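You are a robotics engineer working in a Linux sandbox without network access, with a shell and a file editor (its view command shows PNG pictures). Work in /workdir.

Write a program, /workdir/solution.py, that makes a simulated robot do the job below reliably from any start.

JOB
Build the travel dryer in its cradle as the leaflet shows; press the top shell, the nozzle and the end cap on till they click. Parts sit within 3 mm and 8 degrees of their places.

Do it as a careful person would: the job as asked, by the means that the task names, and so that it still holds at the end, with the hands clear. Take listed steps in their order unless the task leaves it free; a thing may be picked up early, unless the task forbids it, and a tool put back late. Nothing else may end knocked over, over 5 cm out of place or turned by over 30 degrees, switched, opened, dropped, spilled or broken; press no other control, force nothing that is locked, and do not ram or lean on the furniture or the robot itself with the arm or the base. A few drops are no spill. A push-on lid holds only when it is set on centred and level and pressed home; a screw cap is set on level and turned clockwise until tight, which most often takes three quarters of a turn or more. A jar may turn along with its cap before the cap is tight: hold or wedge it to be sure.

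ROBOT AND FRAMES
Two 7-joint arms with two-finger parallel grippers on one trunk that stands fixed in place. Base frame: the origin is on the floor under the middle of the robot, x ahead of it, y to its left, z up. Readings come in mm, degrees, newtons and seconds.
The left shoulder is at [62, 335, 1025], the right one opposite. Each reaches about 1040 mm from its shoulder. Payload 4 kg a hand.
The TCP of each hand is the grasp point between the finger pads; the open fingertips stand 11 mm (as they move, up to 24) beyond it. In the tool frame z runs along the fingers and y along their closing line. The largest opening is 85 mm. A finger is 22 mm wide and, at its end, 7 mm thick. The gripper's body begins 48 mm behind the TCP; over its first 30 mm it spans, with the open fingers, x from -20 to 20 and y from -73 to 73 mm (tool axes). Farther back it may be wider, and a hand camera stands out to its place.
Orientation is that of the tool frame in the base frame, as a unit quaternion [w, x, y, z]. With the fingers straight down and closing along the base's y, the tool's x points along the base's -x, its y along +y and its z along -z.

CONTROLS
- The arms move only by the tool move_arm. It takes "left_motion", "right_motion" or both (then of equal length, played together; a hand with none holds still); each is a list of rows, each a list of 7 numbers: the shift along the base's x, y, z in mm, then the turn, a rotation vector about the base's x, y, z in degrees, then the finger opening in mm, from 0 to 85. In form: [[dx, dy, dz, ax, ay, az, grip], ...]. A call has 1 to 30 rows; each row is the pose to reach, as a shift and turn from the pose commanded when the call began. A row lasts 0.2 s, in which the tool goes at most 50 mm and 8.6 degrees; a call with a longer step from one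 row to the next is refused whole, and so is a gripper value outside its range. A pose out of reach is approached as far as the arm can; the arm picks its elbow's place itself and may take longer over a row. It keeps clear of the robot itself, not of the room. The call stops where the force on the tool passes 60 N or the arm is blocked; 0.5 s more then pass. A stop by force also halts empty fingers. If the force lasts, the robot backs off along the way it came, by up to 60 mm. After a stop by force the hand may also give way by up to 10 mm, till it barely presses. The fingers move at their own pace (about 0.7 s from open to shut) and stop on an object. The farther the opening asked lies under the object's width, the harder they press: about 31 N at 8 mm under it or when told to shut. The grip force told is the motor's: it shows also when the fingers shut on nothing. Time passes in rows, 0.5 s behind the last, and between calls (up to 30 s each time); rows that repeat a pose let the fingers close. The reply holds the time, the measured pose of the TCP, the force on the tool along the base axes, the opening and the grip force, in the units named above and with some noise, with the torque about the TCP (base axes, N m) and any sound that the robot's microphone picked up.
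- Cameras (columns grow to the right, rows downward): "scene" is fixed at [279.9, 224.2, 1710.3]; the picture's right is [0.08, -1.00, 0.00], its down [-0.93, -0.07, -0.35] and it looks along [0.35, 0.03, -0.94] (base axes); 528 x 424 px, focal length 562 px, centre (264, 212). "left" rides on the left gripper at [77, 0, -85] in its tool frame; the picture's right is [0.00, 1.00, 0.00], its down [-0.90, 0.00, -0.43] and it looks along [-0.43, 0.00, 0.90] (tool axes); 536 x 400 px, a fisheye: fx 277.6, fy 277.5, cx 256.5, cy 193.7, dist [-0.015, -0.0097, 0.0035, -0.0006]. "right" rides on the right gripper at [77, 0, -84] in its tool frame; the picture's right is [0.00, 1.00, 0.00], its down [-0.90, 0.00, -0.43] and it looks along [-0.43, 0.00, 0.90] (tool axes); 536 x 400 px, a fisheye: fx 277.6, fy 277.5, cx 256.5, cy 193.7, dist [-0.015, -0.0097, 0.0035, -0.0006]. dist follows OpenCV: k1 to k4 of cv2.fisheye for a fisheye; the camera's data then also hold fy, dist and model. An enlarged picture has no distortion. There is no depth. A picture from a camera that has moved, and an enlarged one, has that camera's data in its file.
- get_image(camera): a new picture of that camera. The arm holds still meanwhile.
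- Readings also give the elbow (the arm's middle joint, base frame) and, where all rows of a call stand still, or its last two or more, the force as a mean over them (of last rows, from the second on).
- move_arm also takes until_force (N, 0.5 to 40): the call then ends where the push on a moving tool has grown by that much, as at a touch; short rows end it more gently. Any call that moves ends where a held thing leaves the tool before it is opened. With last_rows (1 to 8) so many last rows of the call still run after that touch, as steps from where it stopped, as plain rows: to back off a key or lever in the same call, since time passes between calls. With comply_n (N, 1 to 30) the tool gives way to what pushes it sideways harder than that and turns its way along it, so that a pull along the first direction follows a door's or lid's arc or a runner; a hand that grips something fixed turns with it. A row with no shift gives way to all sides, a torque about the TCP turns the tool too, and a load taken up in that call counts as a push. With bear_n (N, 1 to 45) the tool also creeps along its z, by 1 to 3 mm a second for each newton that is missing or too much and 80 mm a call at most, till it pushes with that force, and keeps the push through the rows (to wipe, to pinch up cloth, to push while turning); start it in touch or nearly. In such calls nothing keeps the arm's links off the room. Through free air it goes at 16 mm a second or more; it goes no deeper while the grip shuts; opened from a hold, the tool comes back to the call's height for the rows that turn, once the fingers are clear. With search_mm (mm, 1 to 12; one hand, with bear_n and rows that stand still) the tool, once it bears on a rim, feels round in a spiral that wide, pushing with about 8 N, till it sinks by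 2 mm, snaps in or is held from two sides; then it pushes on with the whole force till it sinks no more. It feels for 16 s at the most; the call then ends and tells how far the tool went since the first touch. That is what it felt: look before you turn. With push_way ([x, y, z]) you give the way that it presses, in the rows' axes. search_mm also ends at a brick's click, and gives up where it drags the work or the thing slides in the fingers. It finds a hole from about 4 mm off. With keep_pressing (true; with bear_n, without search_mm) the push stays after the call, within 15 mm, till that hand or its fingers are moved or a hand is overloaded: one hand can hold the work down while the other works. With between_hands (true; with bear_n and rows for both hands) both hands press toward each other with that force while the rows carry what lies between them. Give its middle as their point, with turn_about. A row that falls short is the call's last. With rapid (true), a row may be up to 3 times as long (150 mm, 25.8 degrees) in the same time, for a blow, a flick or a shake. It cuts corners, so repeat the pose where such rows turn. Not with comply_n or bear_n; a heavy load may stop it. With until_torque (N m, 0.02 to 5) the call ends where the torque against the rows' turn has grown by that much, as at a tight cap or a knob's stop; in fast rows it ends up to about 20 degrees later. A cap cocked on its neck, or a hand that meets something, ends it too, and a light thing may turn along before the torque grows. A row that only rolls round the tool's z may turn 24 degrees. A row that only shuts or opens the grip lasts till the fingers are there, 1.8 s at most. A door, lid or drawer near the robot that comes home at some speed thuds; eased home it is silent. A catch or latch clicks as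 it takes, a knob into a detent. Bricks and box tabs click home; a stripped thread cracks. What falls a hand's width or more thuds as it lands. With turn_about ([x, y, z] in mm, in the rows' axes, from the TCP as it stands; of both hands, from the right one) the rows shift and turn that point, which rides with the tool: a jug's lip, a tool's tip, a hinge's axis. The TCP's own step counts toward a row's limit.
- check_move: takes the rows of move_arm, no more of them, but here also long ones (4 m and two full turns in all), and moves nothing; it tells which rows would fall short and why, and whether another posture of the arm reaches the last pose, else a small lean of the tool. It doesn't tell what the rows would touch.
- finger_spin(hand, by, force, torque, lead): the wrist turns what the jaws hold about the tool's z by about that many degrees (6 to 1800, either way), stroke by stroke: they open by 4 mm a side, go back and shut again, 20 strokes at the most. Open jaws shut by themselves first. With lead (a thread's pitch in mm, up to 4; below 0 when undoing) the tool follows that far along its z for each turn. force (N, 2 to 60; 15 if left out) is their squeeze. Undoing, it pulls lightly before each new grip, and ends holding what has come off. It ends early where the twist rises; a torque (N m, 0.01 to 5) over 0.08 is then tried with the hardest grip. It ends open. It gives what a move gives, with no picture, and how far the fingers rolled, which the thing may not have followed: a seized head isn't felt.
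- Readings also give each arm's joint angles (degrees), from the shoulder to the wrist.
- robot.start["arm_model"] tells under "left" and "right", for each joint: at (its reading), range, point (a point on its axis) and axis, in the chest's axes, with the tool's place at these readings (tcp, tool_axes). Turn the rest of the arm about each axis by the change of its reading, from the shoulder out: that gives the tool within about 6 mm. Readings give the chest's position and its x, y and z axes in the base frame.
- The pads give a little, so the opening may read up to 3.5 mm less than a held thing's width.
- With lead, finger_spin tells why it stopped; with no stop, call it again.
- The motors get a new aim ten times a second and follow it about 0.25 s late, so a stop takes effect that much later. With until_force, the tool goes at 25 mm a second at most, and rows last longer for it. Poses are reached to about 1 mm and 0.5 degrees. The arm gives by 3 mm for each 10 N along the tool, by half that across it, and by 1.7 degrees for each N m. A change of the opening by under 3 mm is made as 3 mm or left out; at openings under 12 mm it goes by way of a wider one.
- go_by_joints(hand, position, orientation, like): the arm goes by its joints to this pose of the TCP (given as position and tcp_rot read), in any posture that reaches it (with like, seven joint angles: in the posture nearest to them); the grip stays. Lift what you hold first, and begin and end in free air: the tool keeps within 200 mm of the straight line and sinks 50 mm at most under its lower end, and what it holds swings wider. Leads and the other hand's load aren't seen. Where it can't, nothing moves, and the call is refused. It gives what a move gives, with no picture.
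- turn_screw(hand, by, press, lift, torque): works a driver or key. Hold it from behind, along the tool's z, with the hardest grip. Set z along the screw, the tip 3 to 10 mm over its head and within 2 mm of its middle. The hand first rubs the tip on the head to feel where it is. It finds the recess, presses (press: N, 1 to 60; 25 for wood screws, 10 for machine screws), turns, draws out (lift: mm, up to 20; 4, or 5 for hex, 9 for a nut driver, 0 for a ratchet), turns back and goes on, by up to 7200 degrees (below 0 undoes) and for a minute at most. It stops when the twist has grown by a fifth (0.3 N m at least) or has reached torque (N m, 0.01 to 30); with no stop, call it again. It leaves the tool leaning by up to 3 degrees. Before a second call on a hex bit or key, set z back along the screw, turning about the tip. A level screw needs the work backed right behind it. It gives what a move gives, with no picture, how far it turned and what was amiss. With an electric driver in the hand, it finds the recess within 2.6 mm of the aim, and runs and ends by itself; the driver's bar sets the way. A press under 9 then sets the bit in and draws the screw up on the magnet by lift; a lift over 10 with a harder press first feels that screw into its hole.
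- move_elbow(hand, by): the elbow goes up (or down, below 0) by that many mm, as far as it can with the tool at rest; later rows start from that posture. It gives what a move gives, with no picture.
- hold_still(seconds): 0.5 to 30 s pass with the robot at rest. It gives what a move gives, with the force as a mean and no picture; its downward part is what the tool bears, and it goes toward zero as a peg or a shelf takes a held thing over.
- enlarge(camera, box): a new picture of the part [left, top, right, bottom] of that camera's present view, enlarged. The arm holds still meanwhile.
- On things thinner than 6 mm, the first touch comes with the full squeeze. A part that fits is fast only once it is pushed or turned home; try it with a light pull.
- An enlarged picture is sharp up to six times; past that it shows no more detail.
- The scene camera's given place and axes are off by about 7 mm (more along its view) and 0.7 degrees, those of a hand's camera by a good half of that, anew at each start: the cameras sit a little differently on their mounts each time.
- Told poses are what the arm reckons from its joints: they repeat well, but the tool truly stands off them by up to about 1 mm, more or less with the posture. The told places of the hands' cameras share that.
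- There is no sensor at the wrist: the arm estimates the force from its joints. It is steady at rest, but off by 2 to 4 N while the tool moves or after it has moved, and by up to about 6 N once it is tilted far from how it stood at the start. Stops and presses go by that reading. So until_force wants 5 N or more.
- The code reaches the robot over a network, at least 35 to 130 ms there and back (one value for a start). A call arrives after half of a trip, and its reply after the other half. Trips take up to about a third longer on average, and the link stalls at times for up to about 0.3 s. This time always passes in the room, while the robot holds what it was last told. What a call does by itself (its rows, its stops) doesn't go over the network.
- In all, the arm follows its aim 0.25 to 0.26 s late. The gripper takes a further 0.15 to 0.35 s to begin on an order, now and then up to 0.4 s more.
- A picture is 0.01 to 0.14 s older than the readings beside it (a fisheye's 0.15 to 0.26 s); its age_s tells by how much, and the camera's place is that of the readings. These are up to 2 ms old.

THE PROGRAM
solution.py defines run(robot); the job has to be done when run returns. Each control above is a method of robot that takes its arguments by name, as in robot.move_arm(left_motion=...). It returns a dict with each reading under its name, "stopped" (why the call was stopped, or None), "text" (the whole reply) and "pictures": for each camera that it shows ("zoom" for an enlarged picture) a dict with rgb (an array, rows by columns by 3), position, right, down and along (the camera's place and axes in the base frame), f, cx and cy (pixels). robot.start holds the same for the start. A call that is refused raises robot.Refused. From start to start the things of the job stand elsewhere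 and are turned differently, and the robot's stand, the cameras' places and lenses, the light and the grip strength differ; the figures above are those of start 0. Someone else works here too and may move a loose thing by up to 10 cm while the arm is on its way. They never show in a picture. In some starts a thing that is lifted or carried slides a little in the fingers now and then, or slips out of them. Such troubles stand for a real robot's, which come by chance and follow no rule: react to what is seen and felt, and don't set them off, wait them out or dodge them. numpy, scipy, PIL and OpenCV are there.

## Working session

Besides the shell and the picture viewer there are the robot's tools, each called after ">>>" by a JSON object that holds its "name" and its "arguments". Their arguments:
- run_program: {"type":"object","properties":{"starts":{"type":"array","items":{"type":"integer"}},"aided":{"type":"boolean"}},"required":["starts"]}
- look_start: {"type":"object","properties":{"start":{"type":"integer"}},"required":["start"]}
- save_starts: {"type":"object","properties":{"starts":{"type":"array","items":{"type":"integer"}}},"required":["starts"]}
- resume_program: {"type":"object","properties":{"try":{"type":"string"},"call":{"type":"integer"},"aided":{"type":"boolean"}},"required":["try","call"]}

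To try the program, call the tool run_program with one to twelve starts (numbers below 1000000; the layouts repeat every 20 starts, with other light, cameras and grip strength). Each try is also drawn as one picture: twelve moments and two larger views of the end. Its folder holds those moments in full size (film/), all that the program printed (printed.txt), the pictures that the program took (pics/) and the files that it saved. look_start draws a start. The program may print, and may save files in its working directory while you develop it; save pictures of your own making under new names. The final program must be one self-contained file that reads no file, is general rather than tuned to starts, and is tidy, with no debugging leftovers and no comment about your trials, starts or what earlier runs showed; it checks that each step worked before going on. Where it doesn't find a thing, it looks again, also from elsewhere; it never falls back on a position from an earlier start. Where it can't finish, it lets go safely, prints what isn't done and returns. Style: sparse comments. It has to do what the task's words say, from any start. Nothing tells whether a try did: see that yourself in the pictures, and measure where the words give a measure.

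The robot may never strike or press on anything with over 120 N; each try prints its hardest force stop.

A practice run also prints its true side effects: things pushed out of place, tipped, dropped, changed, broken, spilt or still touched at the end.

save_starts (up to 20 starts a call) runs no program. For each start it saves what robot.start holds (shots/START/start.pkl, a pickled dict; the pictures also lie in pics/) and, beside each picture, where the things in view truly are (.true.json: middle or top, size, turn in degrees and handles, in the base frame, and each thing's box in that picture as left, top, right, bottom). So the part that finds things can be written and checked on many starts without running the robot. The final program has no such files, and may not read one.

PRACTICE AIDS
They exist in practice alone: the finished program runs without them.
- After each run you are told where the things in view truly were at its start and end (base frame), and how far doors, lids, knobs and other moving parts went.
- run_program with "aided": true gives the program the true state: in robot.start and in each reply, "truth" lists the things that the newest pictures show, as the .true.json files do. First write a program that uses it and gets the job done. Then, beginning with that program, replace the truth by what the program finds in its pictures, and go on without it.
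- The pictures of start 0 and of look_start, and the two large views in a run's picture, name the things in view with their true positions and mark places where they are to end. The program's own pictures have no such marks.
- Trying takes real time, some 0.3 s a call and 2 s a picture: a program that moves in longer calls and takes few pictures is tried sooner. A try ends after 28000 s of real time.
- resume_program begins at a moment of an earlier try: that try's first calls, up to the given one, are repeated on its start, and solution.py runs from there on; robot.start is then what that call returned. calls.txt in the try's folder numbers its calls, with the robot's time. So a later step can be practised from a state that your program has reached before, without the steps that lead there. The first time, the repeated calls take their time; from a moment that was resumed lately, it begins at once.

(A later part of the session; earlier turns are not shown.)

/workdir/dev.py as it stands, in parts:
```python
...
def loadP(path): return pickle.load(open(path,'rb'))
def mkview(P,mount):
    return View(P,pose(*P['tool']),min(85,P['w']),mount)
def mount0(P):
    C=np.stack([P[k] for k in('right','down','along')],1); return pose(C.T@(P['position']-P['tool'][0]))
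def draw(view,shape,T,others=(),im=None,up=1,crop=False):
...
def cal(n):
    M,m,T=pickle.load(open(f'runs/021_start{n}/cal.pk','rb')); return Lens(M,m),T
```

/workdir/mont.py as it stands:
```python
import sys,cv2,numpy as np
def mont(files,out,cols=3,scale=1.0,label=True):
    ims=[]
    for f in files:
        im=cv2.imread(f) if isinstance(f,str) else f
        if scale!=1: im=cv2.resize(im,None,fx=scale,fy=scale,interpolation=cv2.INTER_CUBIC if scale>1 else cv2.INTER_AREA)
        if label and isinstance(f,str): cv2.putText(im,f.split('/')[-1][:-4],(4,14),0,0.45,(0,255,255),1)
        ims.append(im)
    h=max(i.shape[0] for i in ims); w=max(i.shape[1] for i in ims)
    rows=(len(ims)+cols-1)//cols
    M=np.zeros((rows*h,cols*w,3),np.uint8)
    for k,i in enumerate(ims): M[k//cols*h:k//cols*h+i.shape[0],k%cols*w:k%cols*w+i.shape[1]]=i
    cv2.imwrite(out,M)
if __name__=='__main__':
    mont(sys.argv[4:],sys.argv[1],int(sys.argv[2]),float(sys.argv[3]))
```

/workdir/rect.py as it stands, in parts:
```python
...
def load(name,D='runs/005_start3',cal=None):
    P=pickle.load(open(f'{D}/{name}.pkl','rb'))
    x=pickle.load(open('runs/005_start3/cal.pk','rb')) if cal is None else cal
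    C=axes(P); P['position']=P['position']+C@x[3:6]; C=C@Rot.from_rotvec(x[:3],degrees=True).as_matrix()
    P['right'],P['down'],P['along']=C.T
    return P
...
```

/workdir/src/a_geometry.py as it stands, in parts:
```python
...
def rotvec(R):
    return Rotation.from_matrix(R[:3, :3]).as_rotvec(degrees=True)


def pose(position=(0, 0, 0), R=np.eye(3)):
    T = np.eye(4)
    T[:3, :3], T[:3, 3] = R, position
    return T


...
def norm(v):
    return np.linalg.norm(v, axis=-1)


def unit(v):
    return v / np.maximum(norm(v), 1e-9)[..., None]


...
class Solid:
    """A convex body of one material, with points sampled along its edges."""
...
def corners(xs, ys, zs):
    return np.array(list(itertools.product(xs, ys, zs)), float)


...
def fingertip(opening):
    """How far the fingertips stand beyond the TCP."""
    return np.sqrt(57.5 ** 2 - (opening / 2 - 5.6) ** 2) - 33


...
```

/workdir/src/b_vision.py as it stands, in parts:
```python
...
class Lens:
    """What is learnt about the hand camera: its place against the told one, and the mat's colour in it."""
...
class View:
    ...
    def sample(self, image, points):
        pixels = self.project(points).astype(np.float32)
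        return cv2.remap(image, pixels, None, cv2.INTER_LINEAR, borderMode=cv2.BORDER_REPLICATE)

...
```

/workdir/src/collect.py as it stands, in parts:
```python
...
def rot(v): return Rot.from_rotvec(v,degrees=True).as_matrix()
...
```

View /workdir/v/a.png

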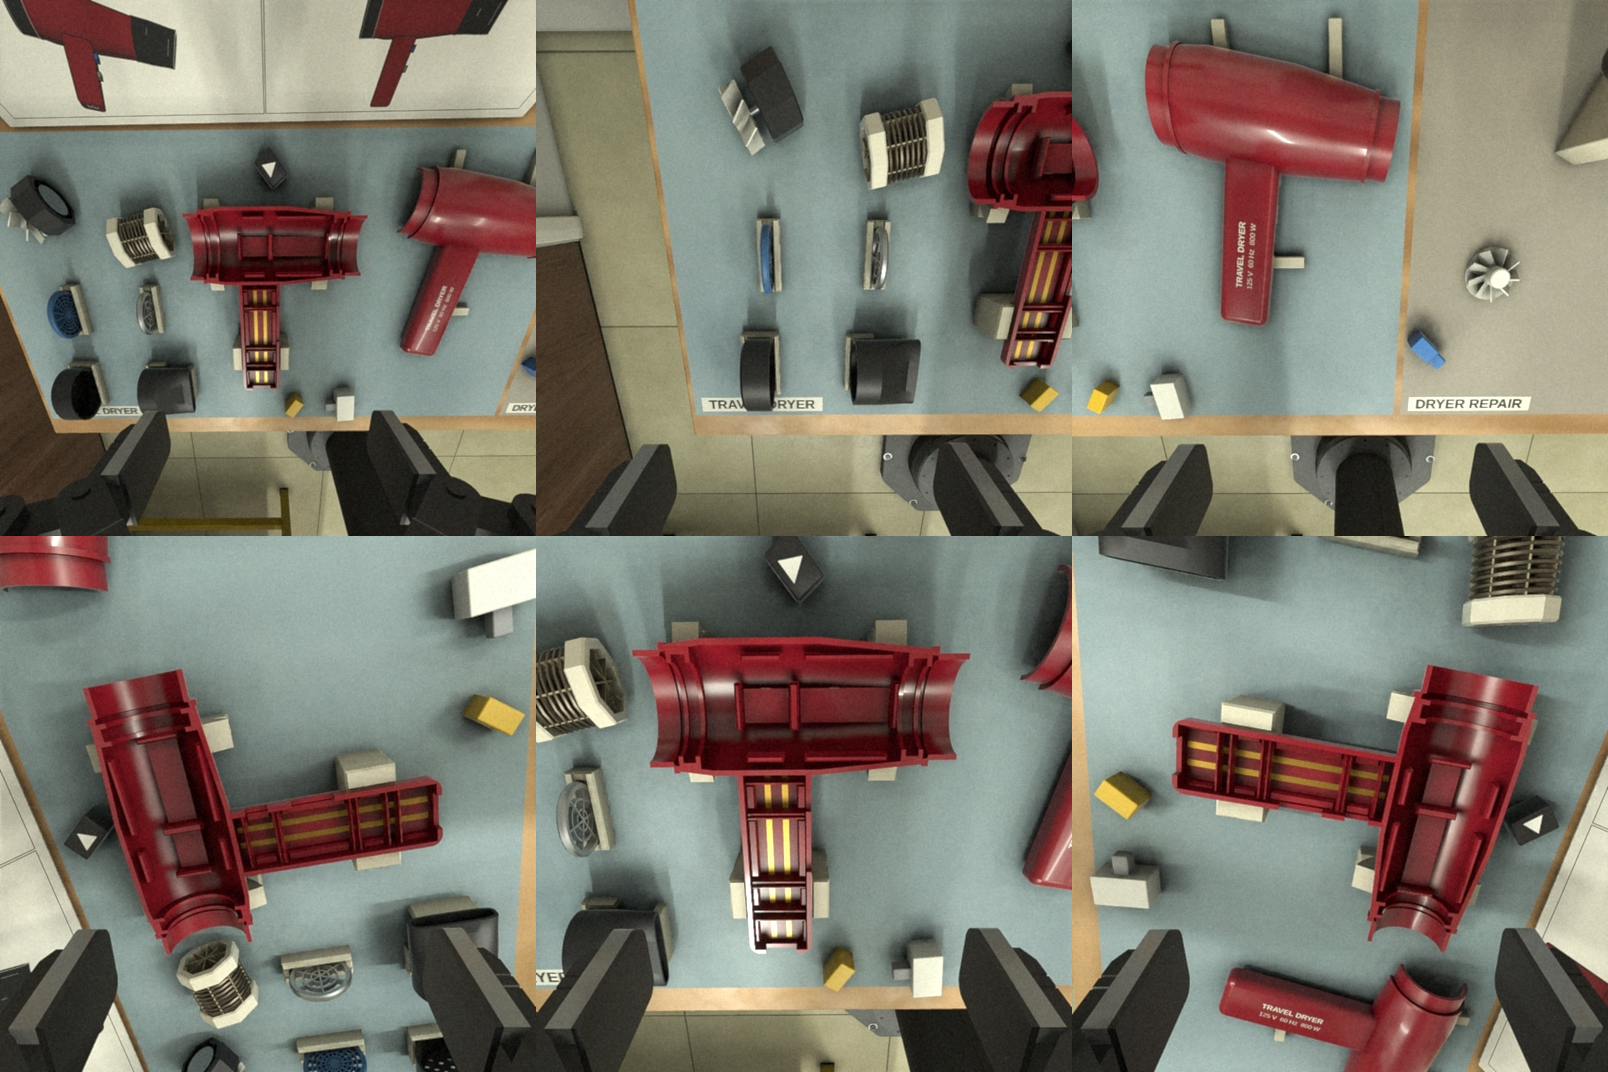

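```bash
cd /workdir && cat > ba2.py <<'E'
from dev import *
import sys
from scipy.optimize import least_squares
for n in (0,1,5,8,11,14,18,19):
    files=sorted(glob.glob(f'runs/021_start{n}/*.pkl')); Ps=[loadP(f) for f in files]
    sift=cv2.SIFT_create(contrastThreshold=0.015,enable_precise_upscale=True); F=[]
    for P in Ps:
        g=cv2.cvtColor(P['rgb'],cv2.COLOR_RGB2GRAY); k,d=sift.detectAndCompute(g,None)
        uv=np.array([a.pt for a in k])+0.5; sz=np.array([a.size for a in k]); r=unit(np.c_[(uv-[P['cx'],P['cy']])/P['f'],np.ones(len(uv))]); ok=sz<9
        F.append((r[ok],d[ok]))
    C=np.array([np.stack([P['right'],P['down'],P['along']],1) for P in Ps]); M0=mount0(Ps[0]); O=np.array([P['tool'][0] for P in Ps])+C@M0[:3,3]
    M=[]; bf=cv2.BFMatcher()
    for i in range(len(Ps)):
        for j in range(i):
            m=[a for a,b in bf.knnMatch(F[i][1],F[j][1],k=2) if a.distance<0.75*b.distance]
            if len(m)<4: continue
            a=F[i][0][[x.queryIdx for x in m]]; b=F[j][0][[x.trainIdx for x in m]]
            A=a@C[i].T; B=b@C[j].T; nv=np.cross(A,B); nn=norm(nv); w=O[j]-O[i]
            dist=np.abs(nv@w)/nn; t=dot(np.cross(w,B),nv)/nn**2; Xp=O[i]+A*t[:,None]
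            ok=(dist<14)&(nn>0.15)&(t>90)&(t<500)&(Xp[:,2]>720)&(Xp[:,2]<900)&(Xp[:,0]>480)
            for k in np.where(ok)[0]: M.append((i,j,*a[k],*b[k]))
    M=np.array(M); I=M[:,0].astype(int);J=M[:,1].astype(int);a=M[:,2:5];b=M[:,5:8]; f=np.array([P['f'] for P in Ps])
    def res(x,full=False):
        O2=O+C@x[3:6]; C2=C@rot(x[:3])
        if len(x)>6:
            e=x[6:].reshape(-1,6); O2=O2+e[:,:3]; C2=Rotation.from_rotvec(e[:,3:],degrees=True).as_matrix()@C2
        A=np.einsum('nij,nj->ni',C2[I],a);B=np.einsum('nij,nj->ni',C2[J],b)
        nv=np.cross(A,B); nn=norm(nv); w=O2[J]-O2[I]
        d=dot(nv,w)/nn; t=dot(np.cross(w,B),nv)/nn**2; u=dot(np.cross(w,A),nv)/nn**2
        if full: return d,O2[I]+A*t[:,None]
        r=d/(np.hypot(t/f[I],u/f[J])*0.4)
        if len(x)>6: r=np.r_[r,(e/[.3,.3,.3,.04,.04,.04]).ravel()]
        return r
    x=np.zeros(6)
    for sc in [20,5,1.5]: x=least_squares(res,x,loss='cauchy',f_scale=sc).x
    x2=least_squares(res,np.r_[x,np.zeros(6*len(Ps))],loss='cauchy',f_scale=1.5,max_nfev=12).x
    d,Xp=res(x2,True); z=Xp[(abs(d)<.3)&(abs(Xp[:,2]-740)<4),2]
    Mc,_,_=pickle.load(open(f'runs/021_start{n}/cal.pk','rb'))
    print(n,len(M),x2[3:6],x2[:3],'| model',Mc[:3,3]-M0[:3,3],rotvec(Mc),'z',np.median(z).round(2),len(z),x2[6:].reshape(-1,6).std(0))
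    pickle.dump((M0@pose(x2[3:6],rot(x2[:3])),dict(zip([f.split('/')[-1][:-4] for f in files],x2[6:].reshape(-1,6)))),open(f'runs/021_start{n}/ba.pk','wb'))
E
time python ba2.py
```

```text
0 552 [ 0.18  4.45 -2.74] [-0.27 -0.13  0.38] | model [-0.14  3.71 -4.74] [-0.62  0.04 -0.19] z 738.75 49 [0.32 0.18 0.11 0.01 0.01 0.02]
1 314 [-2.27  3.13 -3.14] [-0.07  0.06 -0.23] | model [-4.97  1.66 -2.6 ] [-0.25  0.61  0.1 ] z 741.09 68 [0.08 0.08 0.05 0.04 0.02 0.01]
5 330 [  0.58  11.53 -28.4 ] [ 0.11 -0.33 -0.07] | model [ 0.09 -2.86 -3.31] [-0.4  -0.24  0.03] z nan 0 [0.24 0.14 0.08 0.01 0.02 0.02]
8 477 [-1.88 -0.28 -3.52] [-0.33  0.54  0.02] | model [-2.12 -0.01 -4.73] [-0.47  0.56  0.2 ] z 739.12 93 [0.17 0.3  0.2  0.13 0.01 0.05]
11 194 [ 4.46  2.73 -1.35] [-0.45 -0.09  0.24] | model [ 3.48  2.72 -0.37] [-0.34  0.17 -0.07] z 741.81 12 [0.13 0.28 0.07 0.01 0.01 0.01]
14 518 [ 0.74  0.32 -4.46] [0.02 0.14 0.11] | model [ -0.64   4.78 -12.47] [0.06 0.4  0.28] z 741.32 36 [0.14 0.2  0.18 0.04 0.01 0.02]
18 376 [-1.13  3.48 -7.22] [ 0.22  0.14 -0.05] | model [-2.13 -0.68 -6.04] [-0.47  0.31  0.47] z 743.31 35 [0.14 0.17 0.13 0.01 0.02 0.06]
19 484 [ 1.43  2.62 -0.9 ] [ 0.66  0.11 -0.18] | model [ 1.37 -5.29  4.44] [-0.3   0.18 -0.6 ] z 740.22 1 [0.23 0.17 0.09 0.01 0.01 0.02]
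numpy/_core/fromnumeric.py:3860: RuntimeWarning: Mean of empty slice.
  return _methods._mean(a, axis=axis, dtype=dtype,
numpy/_core/_methods.py:144: RuntimeWarning: invalid value encountered in scalar divide
  ret = ret.dtype.type(ret / rcount)

real	0m19.936s
user	0m22.936s
sys	0m2.894s
```

```bash
cd /workdir && ls runs/005_start3 runs/006_start3 | head -120 | tr '\n' ' '; cat > t2.py <<'E'
from dev import *
ims=[]
for n in (0,14,19):
    P=loadP(f'runs/021_start{n}/c1.pkl'); L,T=cal(n); v=mkview(P,L); v.hand=[]
    w=P['w']; tip=fingertip(w)
    sh=[Solid(corners((-11,11),(s*w/2,s*(w/2+7)),(tip-37,tip))) for s in(-1,1)]
    im=draw(v,sh,v.tcp,up=4)
    ims+=[im[1500:,:600],im[1500:,-600:]]
mont(ims,'v/a.png',3)
E
python t2.py
```

```text
runs/005_start3: cal.pk calls.txt f00.pkl f00.png f01.pkl f01.png f02.pkl f02.png f03.pkl f03.png f04.pkl f04.png f05.pkl f05.png f06.pkl f06.png f07.pkl f07.png f08.pkl f08.png f09.pkl f09.png f10.pkl f10.png f11.pkl f11.png f12.pkl f12.png f13.pkl f13.png f14.pkl f14.png f15.pkl f15.png f16.pkl f16.png f17.pkl f17.png f18.pkl f18.png f19.pkl f19.png f20.pkl f20.png f21.pkl f21.png f22.pkl f22.png f23.pkl f23.png f24.pkl f24.png f25.pkl f25.png film film.png g20.pkl g20.png g40.pkl g40.png g5.pkl g5.png g60.pkl g60.png g85.pkl g85.png pics printed.txt solution.py z00_shell.pkl z00_shell.png z01_shell.pkl z01_shell.png z02_shell.pkl z02_shell.png z03_front.pkl z03_front.png z03_h1.pkl z03_h1.png z03_h2.pkl z03_h2.png z03_mid.pkl z03_mid.png z03_rear.pkl z03_rear.png z03_shell.pkl z03_shell.png z04_h1.pkl z04_h1.png z04_h2.pkl z04_h2.png z04_shell.pkl z04_shell.png z05_front.pkl z05_front.png z05_mid.pkl z05_mid.png z05_rear.pkl z05_rear.png z05_shell.pkl z05_shell.png z06_shell.pkl z06_shell.png z07_front.pkl z07_front.png z07_h1.pkl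 z07_h1.png z07_h2.pkl z07_h2.png z07_mid.pkl z07_mid.png z07_rear.pkl z07_rear.png z07_shell.pkl z07_shell.png z08_shell.pkl z08_shell.png z09_front.pkl z09_front.png 
```

View /workdir/v/a.png

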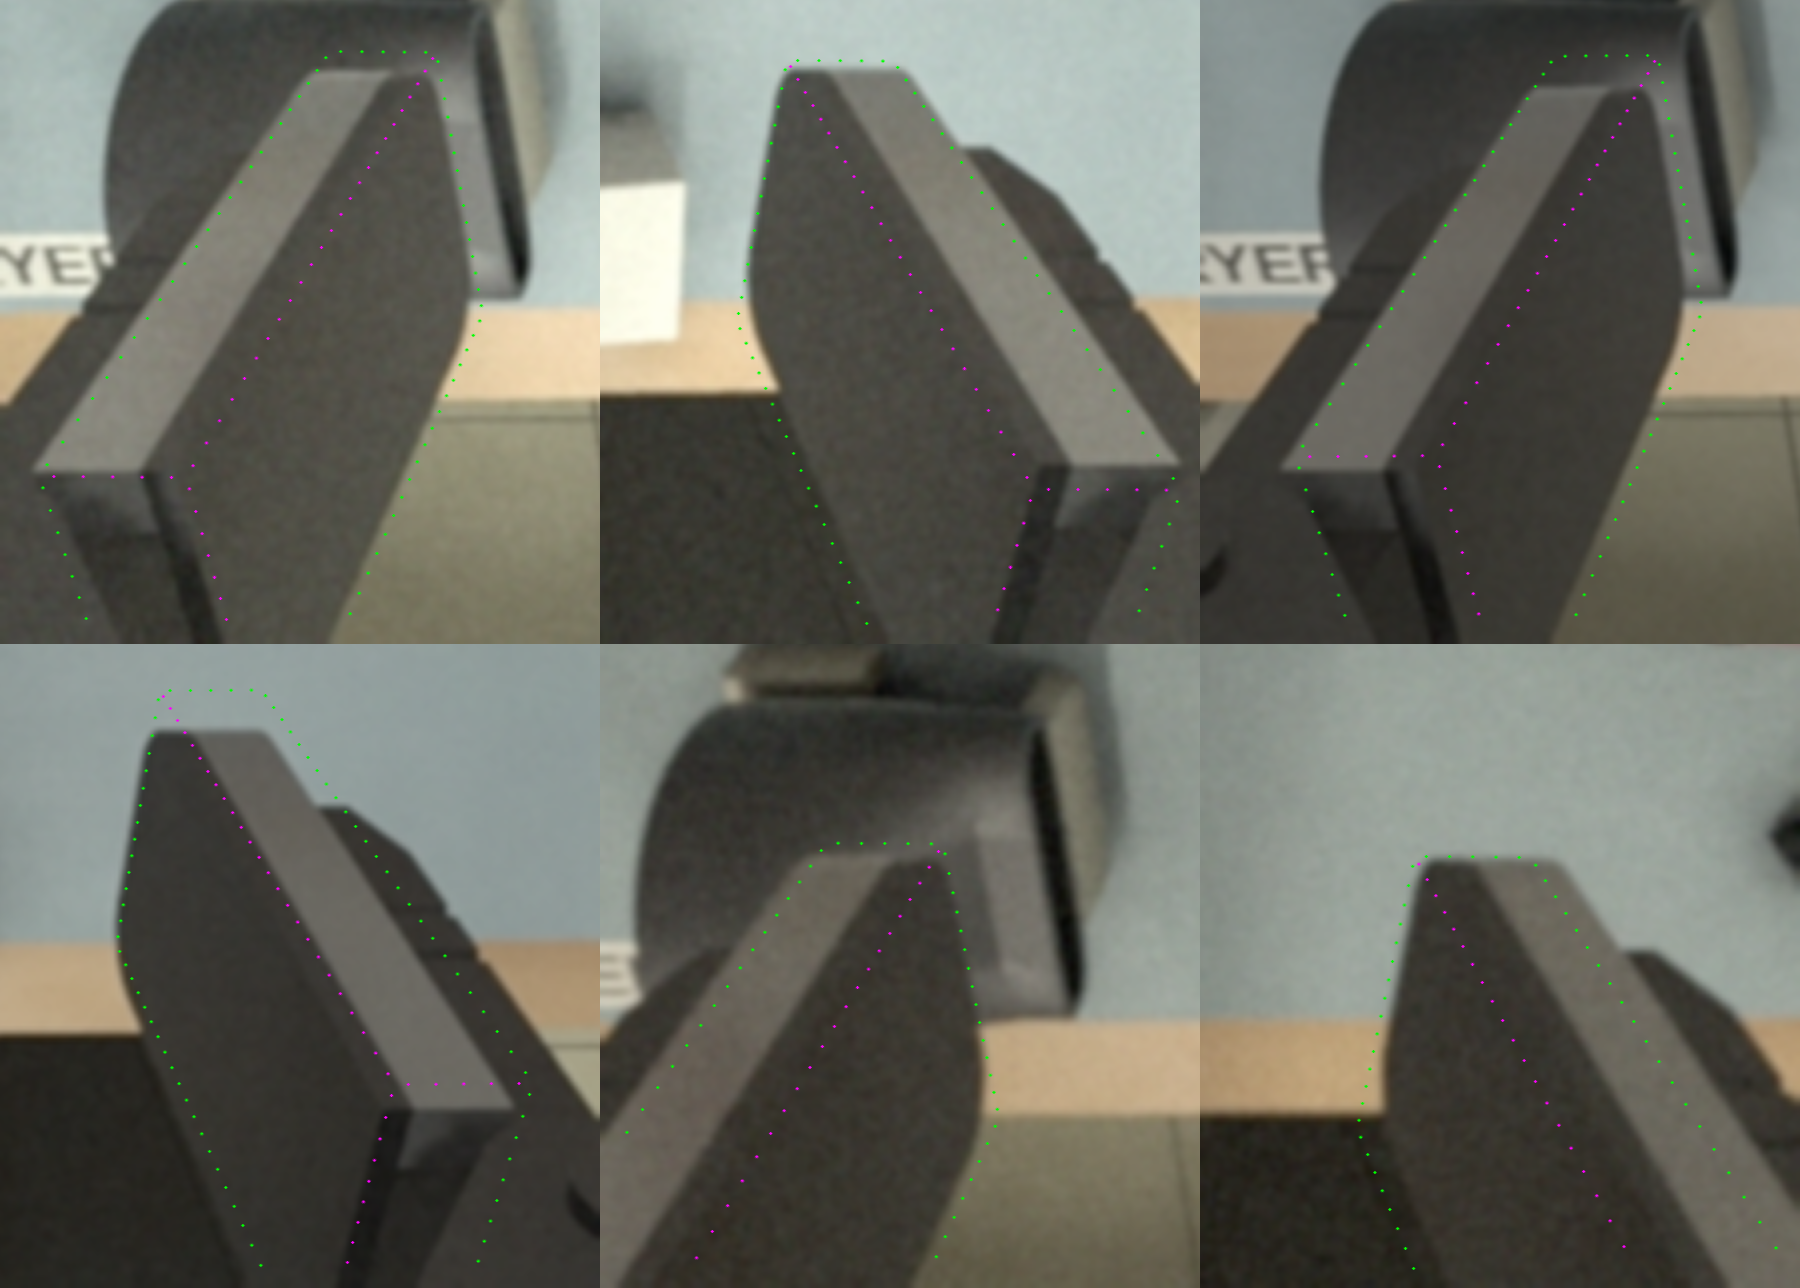

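```bash
cd /workdir && cat > t2.py <<'E'
from dev import *
for k in('g85','g60','g5','z00_shell','z03_shell','f00'):
    P=loadP(f'runs/005_start3/{k}.pkl'); print(k,{a:(b.shape if a=='rgb' else b) for a,b in P.items() if a not in('truth','right','down','along')})
print(loadP('runs/005_start3/cal.pk')[:6])
mont([loadP(f'runs/005_start3/{k}.pkl')['rgb'][...,::-1].copy() for k in('g85','g60','g5','z00_shell','z03_shell','z05_shell')],'v/a.png',3)
E
python t2.py; ls runs/005_start3/*.pkl | xargs -n1 basename | tr '\n' ' '; ls runs/006_start3/*.pkl | xargs -n1 basename | tr '\n' ' '
```

```text
g85 {'position': array([554.7, 203.3, 914. ]), 'f': 414.3, 'cx': 241.1, 'cy': 99.2, 'age_s': 0.225, 'rgb': (536, 536, 3), 'tool': (array([630.2, 193. , 830.3]), array([[-0.99,  0.14,  0.  ],
       [ 0.14,  0.99, -0.  ],
       [-0.  ,  0.  , -1.  ]])), 'joints': [37.2, 56.1, 50.1, 73.7, -43.0, 69.0, -157.0], 'w': 85.3}
g60 {'position': array([554.7, 203.3, 914. ]), 'f': 540.4, 'cx': 235.7, 'cy': 58.0, 'age_s': 0.243, 'rgb': (536, 536, 3), 'tool': (array([630.2, 193. , 830.3]), array([[-0.99,  0.14,  0.  ],
       [ 0.14,  0.99, -0.  ],
       [-0.  ,  0.  , -1.  ]])), 'joints': [37.2, 56.1, 50.1, 73.7, -43.0, 69.0, -157.0], 'w': 60.3}
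g5 {'position': array([554.7, 203.3, 914. ]), 'f': 786.4, 'cx': 230.4, 'cy': -17.9, 'age_s': 0.242, 'rgb': (536, 536, 3), 'tool': (array([630.2, 193. , 830.3]), array([[-0.99,  0.14,  0.  ],
       [ 0.14,  0.99, -0.  ],
       [-0.  ,  0.  , -1.  ]])), 'joints': [37.2, 56.1, 50.1, 73.7, -43.0, 69.0, -157.0], 'w': 4.7}
z00_shell {'position': array([ 613.2,  292.9, 1084.8]), 'f': 774.9, 'cx': 269.5, 'cy': 449.7, 'age_s': 0.243, 'rgb': (536, 536, 3), 'tool': (array([ 689.7,  293.9, 1001. ]), array([[-1.,  0.,  0.],
       [ 0.,  1., -0.],
       [-0.,  0., -1.]])), 'joints': [11.0, 49.2, 24.5, 40.6, -18.3, 92.6, -175.3], 'w': 85.3}
z03_shell {'position': array([663.4, 292.4, 944.2]), 'f': 323.6, 'cx': 265.5, 'cy': 377.6, 'age_s': 0.224, 'rgb': (536, 536, 3), 'tool': (array([739.9, 293.4, 860.5]), array([[-1.,  0.,  0.],
       [ 0.,  1., -0.],
       [-0.,  0., -1.]])), 'joints': [13.0, 63.5, 35.7, 39.2, -31.7, 83.3, -171.1], 'w': 85.3}
f00 {'position': array([ 613.2,  292.9, 1084.8]), 'f': 277.6, 'cx': 256.5, 'cy': 193.7, 'fy': 277.5, 'dist': array([-0.01, -0.01,  0.  , -0.  ]), 'model': 'fisheye', 'age_s': 0.229, 'rgb': (400, 536, 3), 'tool': (array([ 689.7,  293.9, 1001. ]), array([[-1.,  0.,  0.],
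       [ 0.,  1., -0.],
       [-0.,  0., -1.]])), 'joints': [11.0, 49.2, 24.5, 40.6, -18.3, 92.6, -175.3], 'w': 85.3}
[ 0.02 -0.25  0.23  0.74 -4.45  4.51]
f00.pkl f01.pkl f02.pkl f03.pkl f04.pkl f05.pkl f06.pkl f07.pkl f08.pkl f09.pkl f10.pkl f11.pkl f12.pkl f13.pkl f14.pkl f15.pkl f16.pkl f17.pkl f18.pkl f19.pkl f20.pkl f21.pkl f22.pkl f23.pkl f24.pkl f25.pkl g20.pkl g40.pkl g5.pkl g60.pkl g85.pkl z00_shell.pkl z01_shell.pkl z02_shell.pkl z03_front.pkl z03_h1.pkl z03_h2.pkl z03_mid.pkl z03_rear.pkl z03_shell.pkl z04_h1.pkl z04_h2.pkl z04_shell.pkl z05_front.pkl z05_mid.pkl z05_rear.pkl z05_shell.pkl z06_shell.pkl z07_front.pkl z07_h1.pkl z07_h2.pkl z07_mid.pkl z07_rear.pkl z07_shell.pkl z08_shell.pkl z09_front.pkl z09_h1.pkl z09_h2.pkl z09_mid.pkl z09_rear.pkl z09_shell.pkl z10_shell.pkl z11_front.pkl z11_h1.pkl z11_h2.pkl z11_mid.pkl z11_rear.pkl z11_shell.pkl z14_cap.pkl z14_grille.pkl z14_heater.pkl z14_nozzle.pkl z14_screen.pkl z15_cap.pkl z15_grille.pkl z15_nozzle.pkl z15_screen.pkl z16_cap.pkl z16_grille.pkl z16_heater.pkl z16_nozzle.pkl z16_screen.pkl z17_cap.pkl z17_grille.pkl z17_heater.pkl z17_motor.pkl z17_nozzle.pkl z17_screen.pkl z18_heater.pkl z18_motor.pkl z19_button.pkl z19_inlet.pkl z19_switch.pkl z20_button.pkl z20_inlet.pkl z20_switch.pkl z21_button.pkl z21_inlet.pkl z21_switch.pkl z22_capa.pkl z22_top.pkl z22_topb.pkl z22_toph.pkl z23_capa.pkl z23_top.pkl z23_topb.pkl z23_toph.pkl z24_top.pkl z24_topb.pkl z24_toph.pkl button_0pre.pkl button_1grip.pkl button_2hover.pkl button_3done.pkl capacitor_0pre.pkl capacitor_1grip.pkl capacitor_2hover.pkl capacitor_3done.pkl grille_0pre.pkl grille_1grip.pkl grille_2hover.pkl grille_3done.pkl heater_0pre.pkl heater_1grip.pkl heater_2hover.pkl heater_3done.pkl inlet_0pre.pkl inlet_1grip.pkl inlet_2hover.pkl inlet_3done.pkl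 screen_0pre.pkl screen_1grip.pkl screen_2hover.pkl screen_3done.pkl switch_0pre.pkl switch_1grip.pkl switch_2hover.pkl switch_3done.pkl 
```

View /workdir/v/a.png

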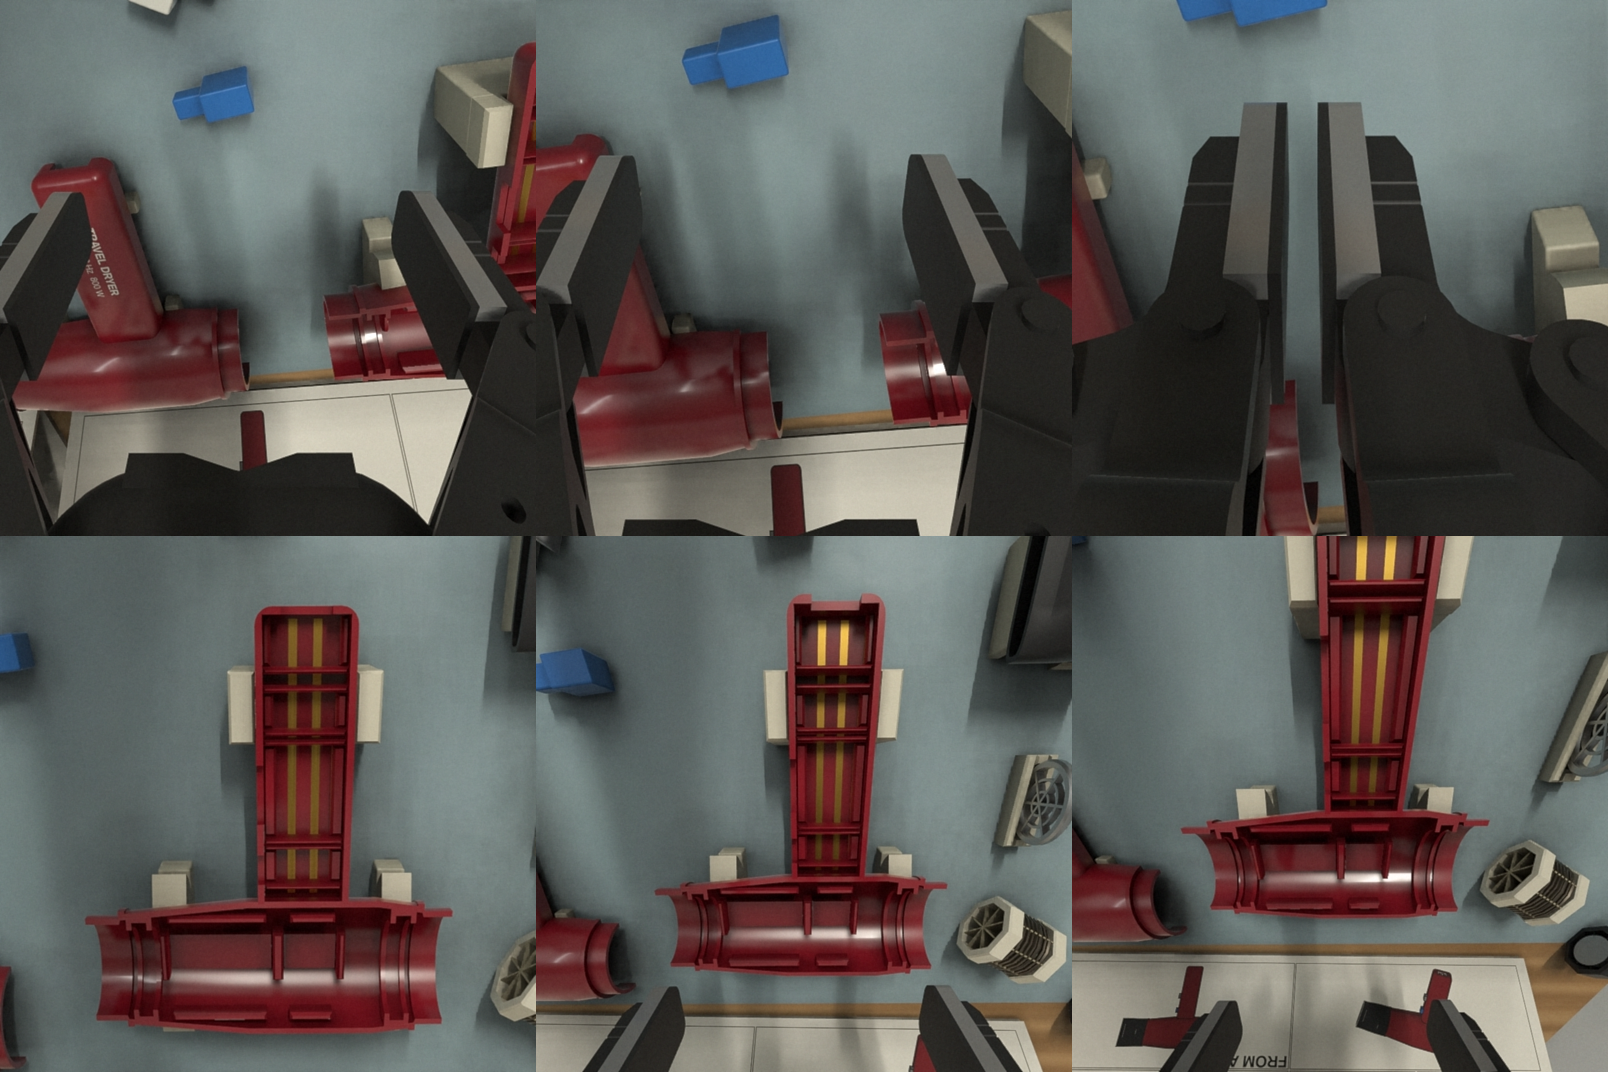

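```bash
cd /workdir && cat >> dev.py <<'E'
def lens3():
    Ps=[loadP(f) for f in sorted(glob.glob('/workdir/runs/005_start3/f*.pkl'))]
    m=np.mean([mount0(P)[:3,3] for P in Ps],0); x=loadP('/workdir/runs/005_start3/cal.pk')
    L=Lens(pose(m)@pose(x[3:6],rot(x[:3]))); L.mat=np.array([113.,128,130]); return L
E
cat > t2.py <<'E'
from dev import *
L=lens3(); print(L.mount); ims=[]
for k in('g85','g60','g40','g20','g5'):
    P=loadP(f'runs/005_start3/{k}.pkl'); v=mkview(P,L); w=P['w']; tip=fingertip(w)
    for s in(-1,1):
        ys=np.arange(-3,12,.05); zs=np.arange(4,-42,-.05)
        g=np.stack(np.meshgrid([11.],s*(w/2+ys),tip+zs,indexing='ij'),-1)[0].transpose(1,0,2)
        im=v.sample(v.rgb,at(v.tcp,g)); ims.append(cv2.resize((255*(im[...,::-1]/255)**.6).astype(np.uint8),None,fx=.6,fy=.6))
        G=np.sqrt(im).mean(2)
        def pk(pr,c,lo,hi,sg):
            d=sg*gaussian_filter1d(pr,3,order=1); m=(c>lo)&(c<hi); return c[m][d[m].argmax()].round(2)
        a=G[(zs<-2)&(zs>-8)].mean(0); b=G[(zs<-28)&(zs>-35)].mean(0); c=G[:,(ys>3)&(ys<6)].mean(1)
        print(k,s,'inner',pk(a,ys,0.5,3,1),pk(b,ys,0.5,3,1),'outer',pk(G[(zs<-12)&(zs>-18)].mean(0),ys,5,9,-1),pk(b,ys,5,9,-1),'tip',pk(c,zs,-3,3,-1),'back',pk(c,zs,-41,-34,-1))
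mont(ims,'v/a.png',10)
E
python t2.py
```

```text
[[   1.     -0.     -0.      0.35]
 [   0.      1.     -0.    -37.47]
 [   0.      0.      1.   -104.25]
 [   0.      0.      0.      1.  ]]
g85 -1 inner 1.6 1.6 outer 6.75 5.05 tip 0.7 back -39.4
g85 1 inner 1.15 1.15 outer 6.3 6.25 tip -2.55 back -36.6
g60 -1 inner 1.65 1.65 outer 6.75 6.75 tip 2.15 back -37.2
g60 1 inner 1.2 1.25 outer 6.35 6.35 tip -2.6 back -37.3
g40 -1 inner 1.7 1.7 outer 6.8 6.8 tip -2.65 back -37.3
g40 1 inner 1.25 1.3 outer 6.35 6.35 tip -2.65 back -37.4
g20 -1 inner 1.75 1.75 outer 6.8 6.8 tip -2.65 back -36.6
g20 1 inner 1.35 1.35 outer 6.4 6.4 tip -2.65 back -37.35
g5 -1 inner 1.75 1.75 outer 6.8 6.8 tip -2.65 back -36.6
g5 1 inner 1.35 1.35 outer 6.4 6.4 tip -2.65 back -36.65
```

View /workdir/v/a.png

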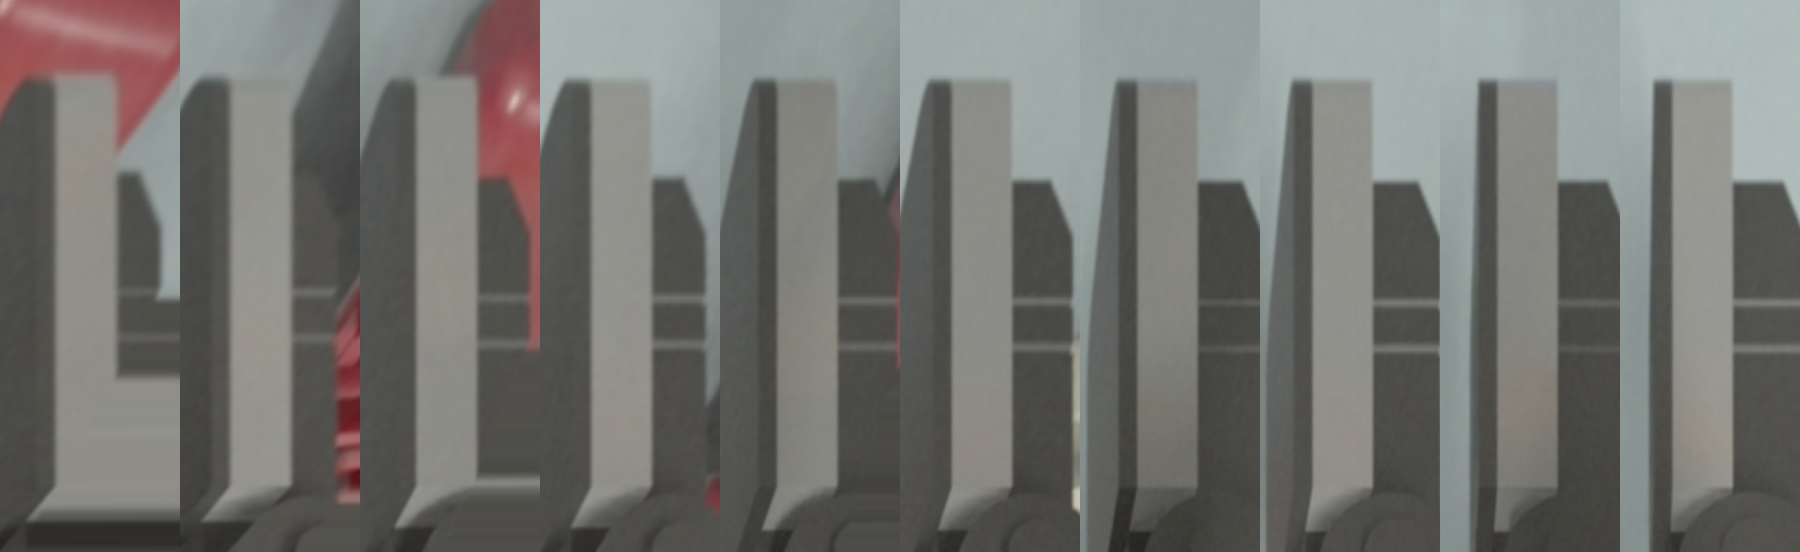

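```bash
cd /workdir && cat > t2.py <<'E'
from dev import *
def pads(w,a=1.42,b=6.47,c=-2.6,d=-36.6,x=11):
    return [Solid(corners((x-.1,x),(s*(w/2+a),s*(w/2+b)),(fingertip(w)+d,fingertip(w)+c)),'silver') for s in(-1,1)]
def padcal(v,w,reach):
    v.hand=[]
    fit(pads(w),v.tcp,[v],[1e-4]*6,reach,calibrate=True)
    return fit(pads(w),v.tcp,[v],[1e-4]*6,1,calibrate=True)[1]
ims=[]
for n in (0,1,5,8,11,14,18,19):
    L,T=cal(n); Mc=L.mount.copy(); M0=mount0(loadP(f'runs/021_start{n}/s0.pkl'))
    print(n,'shell',Mc[:3,3]-M0[:3,3],rotvec(Mc))
    for k in('s0','c0','c1','c2'):
        P=loadP(f'runs/021_start{n}/{k}.pkl'); L.mount=Mc.copy(); v=mkview(P,L); s=padcal(v,P['w'],2.5)
        print('   ',k,L.mount[:3,3]-M0[:3,3],rotvec(L.mount),round(s,2),P['w'])
E
python t2.py
```

```text
0 shell [-0.9   2.43 -5.67] [-0.62  0.04 -0.19]
    s0 [-0.34  4.26 -4.22] [-0.06 -0.05  0.31] 0.96 85.2
    c0 [ 0.08  4.24 -4.24] [-0.1  -0.15  0.52] 0.96 85.2
    c1 [-0.66  4.18 -4.29] [-0.14  0.1   0.25] 0.98 85.2
    c2 [ 0.24  4.31 -4.3 ] [-0.04 -0.32  0.34] 0.98 85.2
1 shell [-3.4   1.24 -2.68] [-0.25  0.61  0.1 ]
    s0 [-0.98  2.63 -1.21] [ 0.25  0.09 -0.02] 0.96 85.3
    c0 [-1.15  2.33 -1.26] [ 0.03  0.21 -0.01] 0.97 85.3
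    c1 [-1.21  2.46 -1.29] [ 0.07  0.16 -0.19] 0.98 85.3
    c2 [-1.06  2.59 -1.24] [ 0.19  0.11 -0.09] 0.98 85.3
5 shell [ 0.7  -2.55 -2.95] [-0.4  -0.24  0.03]
    s0 [ 1.25 -0.25 -1.32] [ 0.22 -0.36  0.06] 0.96 85.1
    c0 [ 1.29 -0.07 -1.36] [ 0.29 -0.32  0.17] 0.98 85.1
    c1 [ 1.14 -0.51 -1.2 ] [ 0.06 -0.35 -0.03] 0.97 85.1
    c2 [ 1.11  0.07 -1.41] [ 0.38 -0.3  -0.02] 0.96 85.1
8 shell [-2.34 -1.24 -5.28] [-0.47  0.56  0.2 ]
    s0 [-0.86 -0.23 -3.5 ] [-0.07  0.19  0.1 ] 0.96 85.3
    c0 [-0.87 -0.48 -3.58] [-0.28  0.22  0.09] 0.97 85.3
    c1 [-1.44 -0.2  -3.58] [-0.12  0.43 -0.07] 0.98 85.3
    c2 [-0.96 -0.27 -3.47] [-0.12  0.26  0.08] 0.98 85.3
11 shell [ 2.29  3.32 -0.06] [-0.34  0.17 -0.07]
    s0 [3.07 4.21 0.98] [-0.04 -0.03  0.19] 0.96 85.3
    c0 [3.57 4.17 1.14] [-0.07 -0.2   0.41] 0.97 85.3
    c1 [2.96 4.46 0.84] [0.08 0.01 0.15] 0.98 85.3
    c2 [3.37 4.14 1.07] [-0.08 -0.18  0.23] 0.97 85.3
14 shell [ -1.77   3.63 -12.33] [0.06 0.4  0.28]
    s0 [ -0.77   3.01 -11.  ] [ 0.17  0.21 -0.01] 0.95 85.3
    c0 [ -0.41   2.54 -10.95] [-0.1   0.12  0.11] 0.97 85.3
    c1 [ -0.91   2.89 -11.02] [ 0.08  0.27 -0.08] 0.97 85.3
    c2 [ -0.57   3.07 -11.02] [0.19 0.21 0.18] 0.97 85.3
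18 shell [-2.33 -1.93 -6.41] [-0.47  0.31  0.47]
    s0 [-0.81  1.2  -4.32] [0.6  0.   0.05] 0.94 85.3
    c0 [-0.29  0.69 -4.3 ] [ 0.23 -0.22  0.11] 0.95 85.3
    c1 [-1.65  0.84 -4.3 ] [ 0.3   0.33 -0.18] 0.98 85.3
    c2 [-1.32  0.63 -4.35] [ 0.19  0.21 -0.12] 0.94 85.3
19 shell [ 2.05 -4.41  4.92] [-0.3   0.18 -0.6 ]
    s0 [ 2.13 -1.11  6.94] [ 0.71  0.12 -0.11] 0.94 85.2
    c0 [ 2.35 -1.28  6.83] [0.49 0.09 0.13] 0.93 85.2
    c1 [ 1.45 -1.26  6.77] [ 0.49  0.38 -0.34] 0.96 85.2
    c2 [ 1.71 -1.08  6.87] [ 0.66  0.35 -0.14] 0.96 85.2
```

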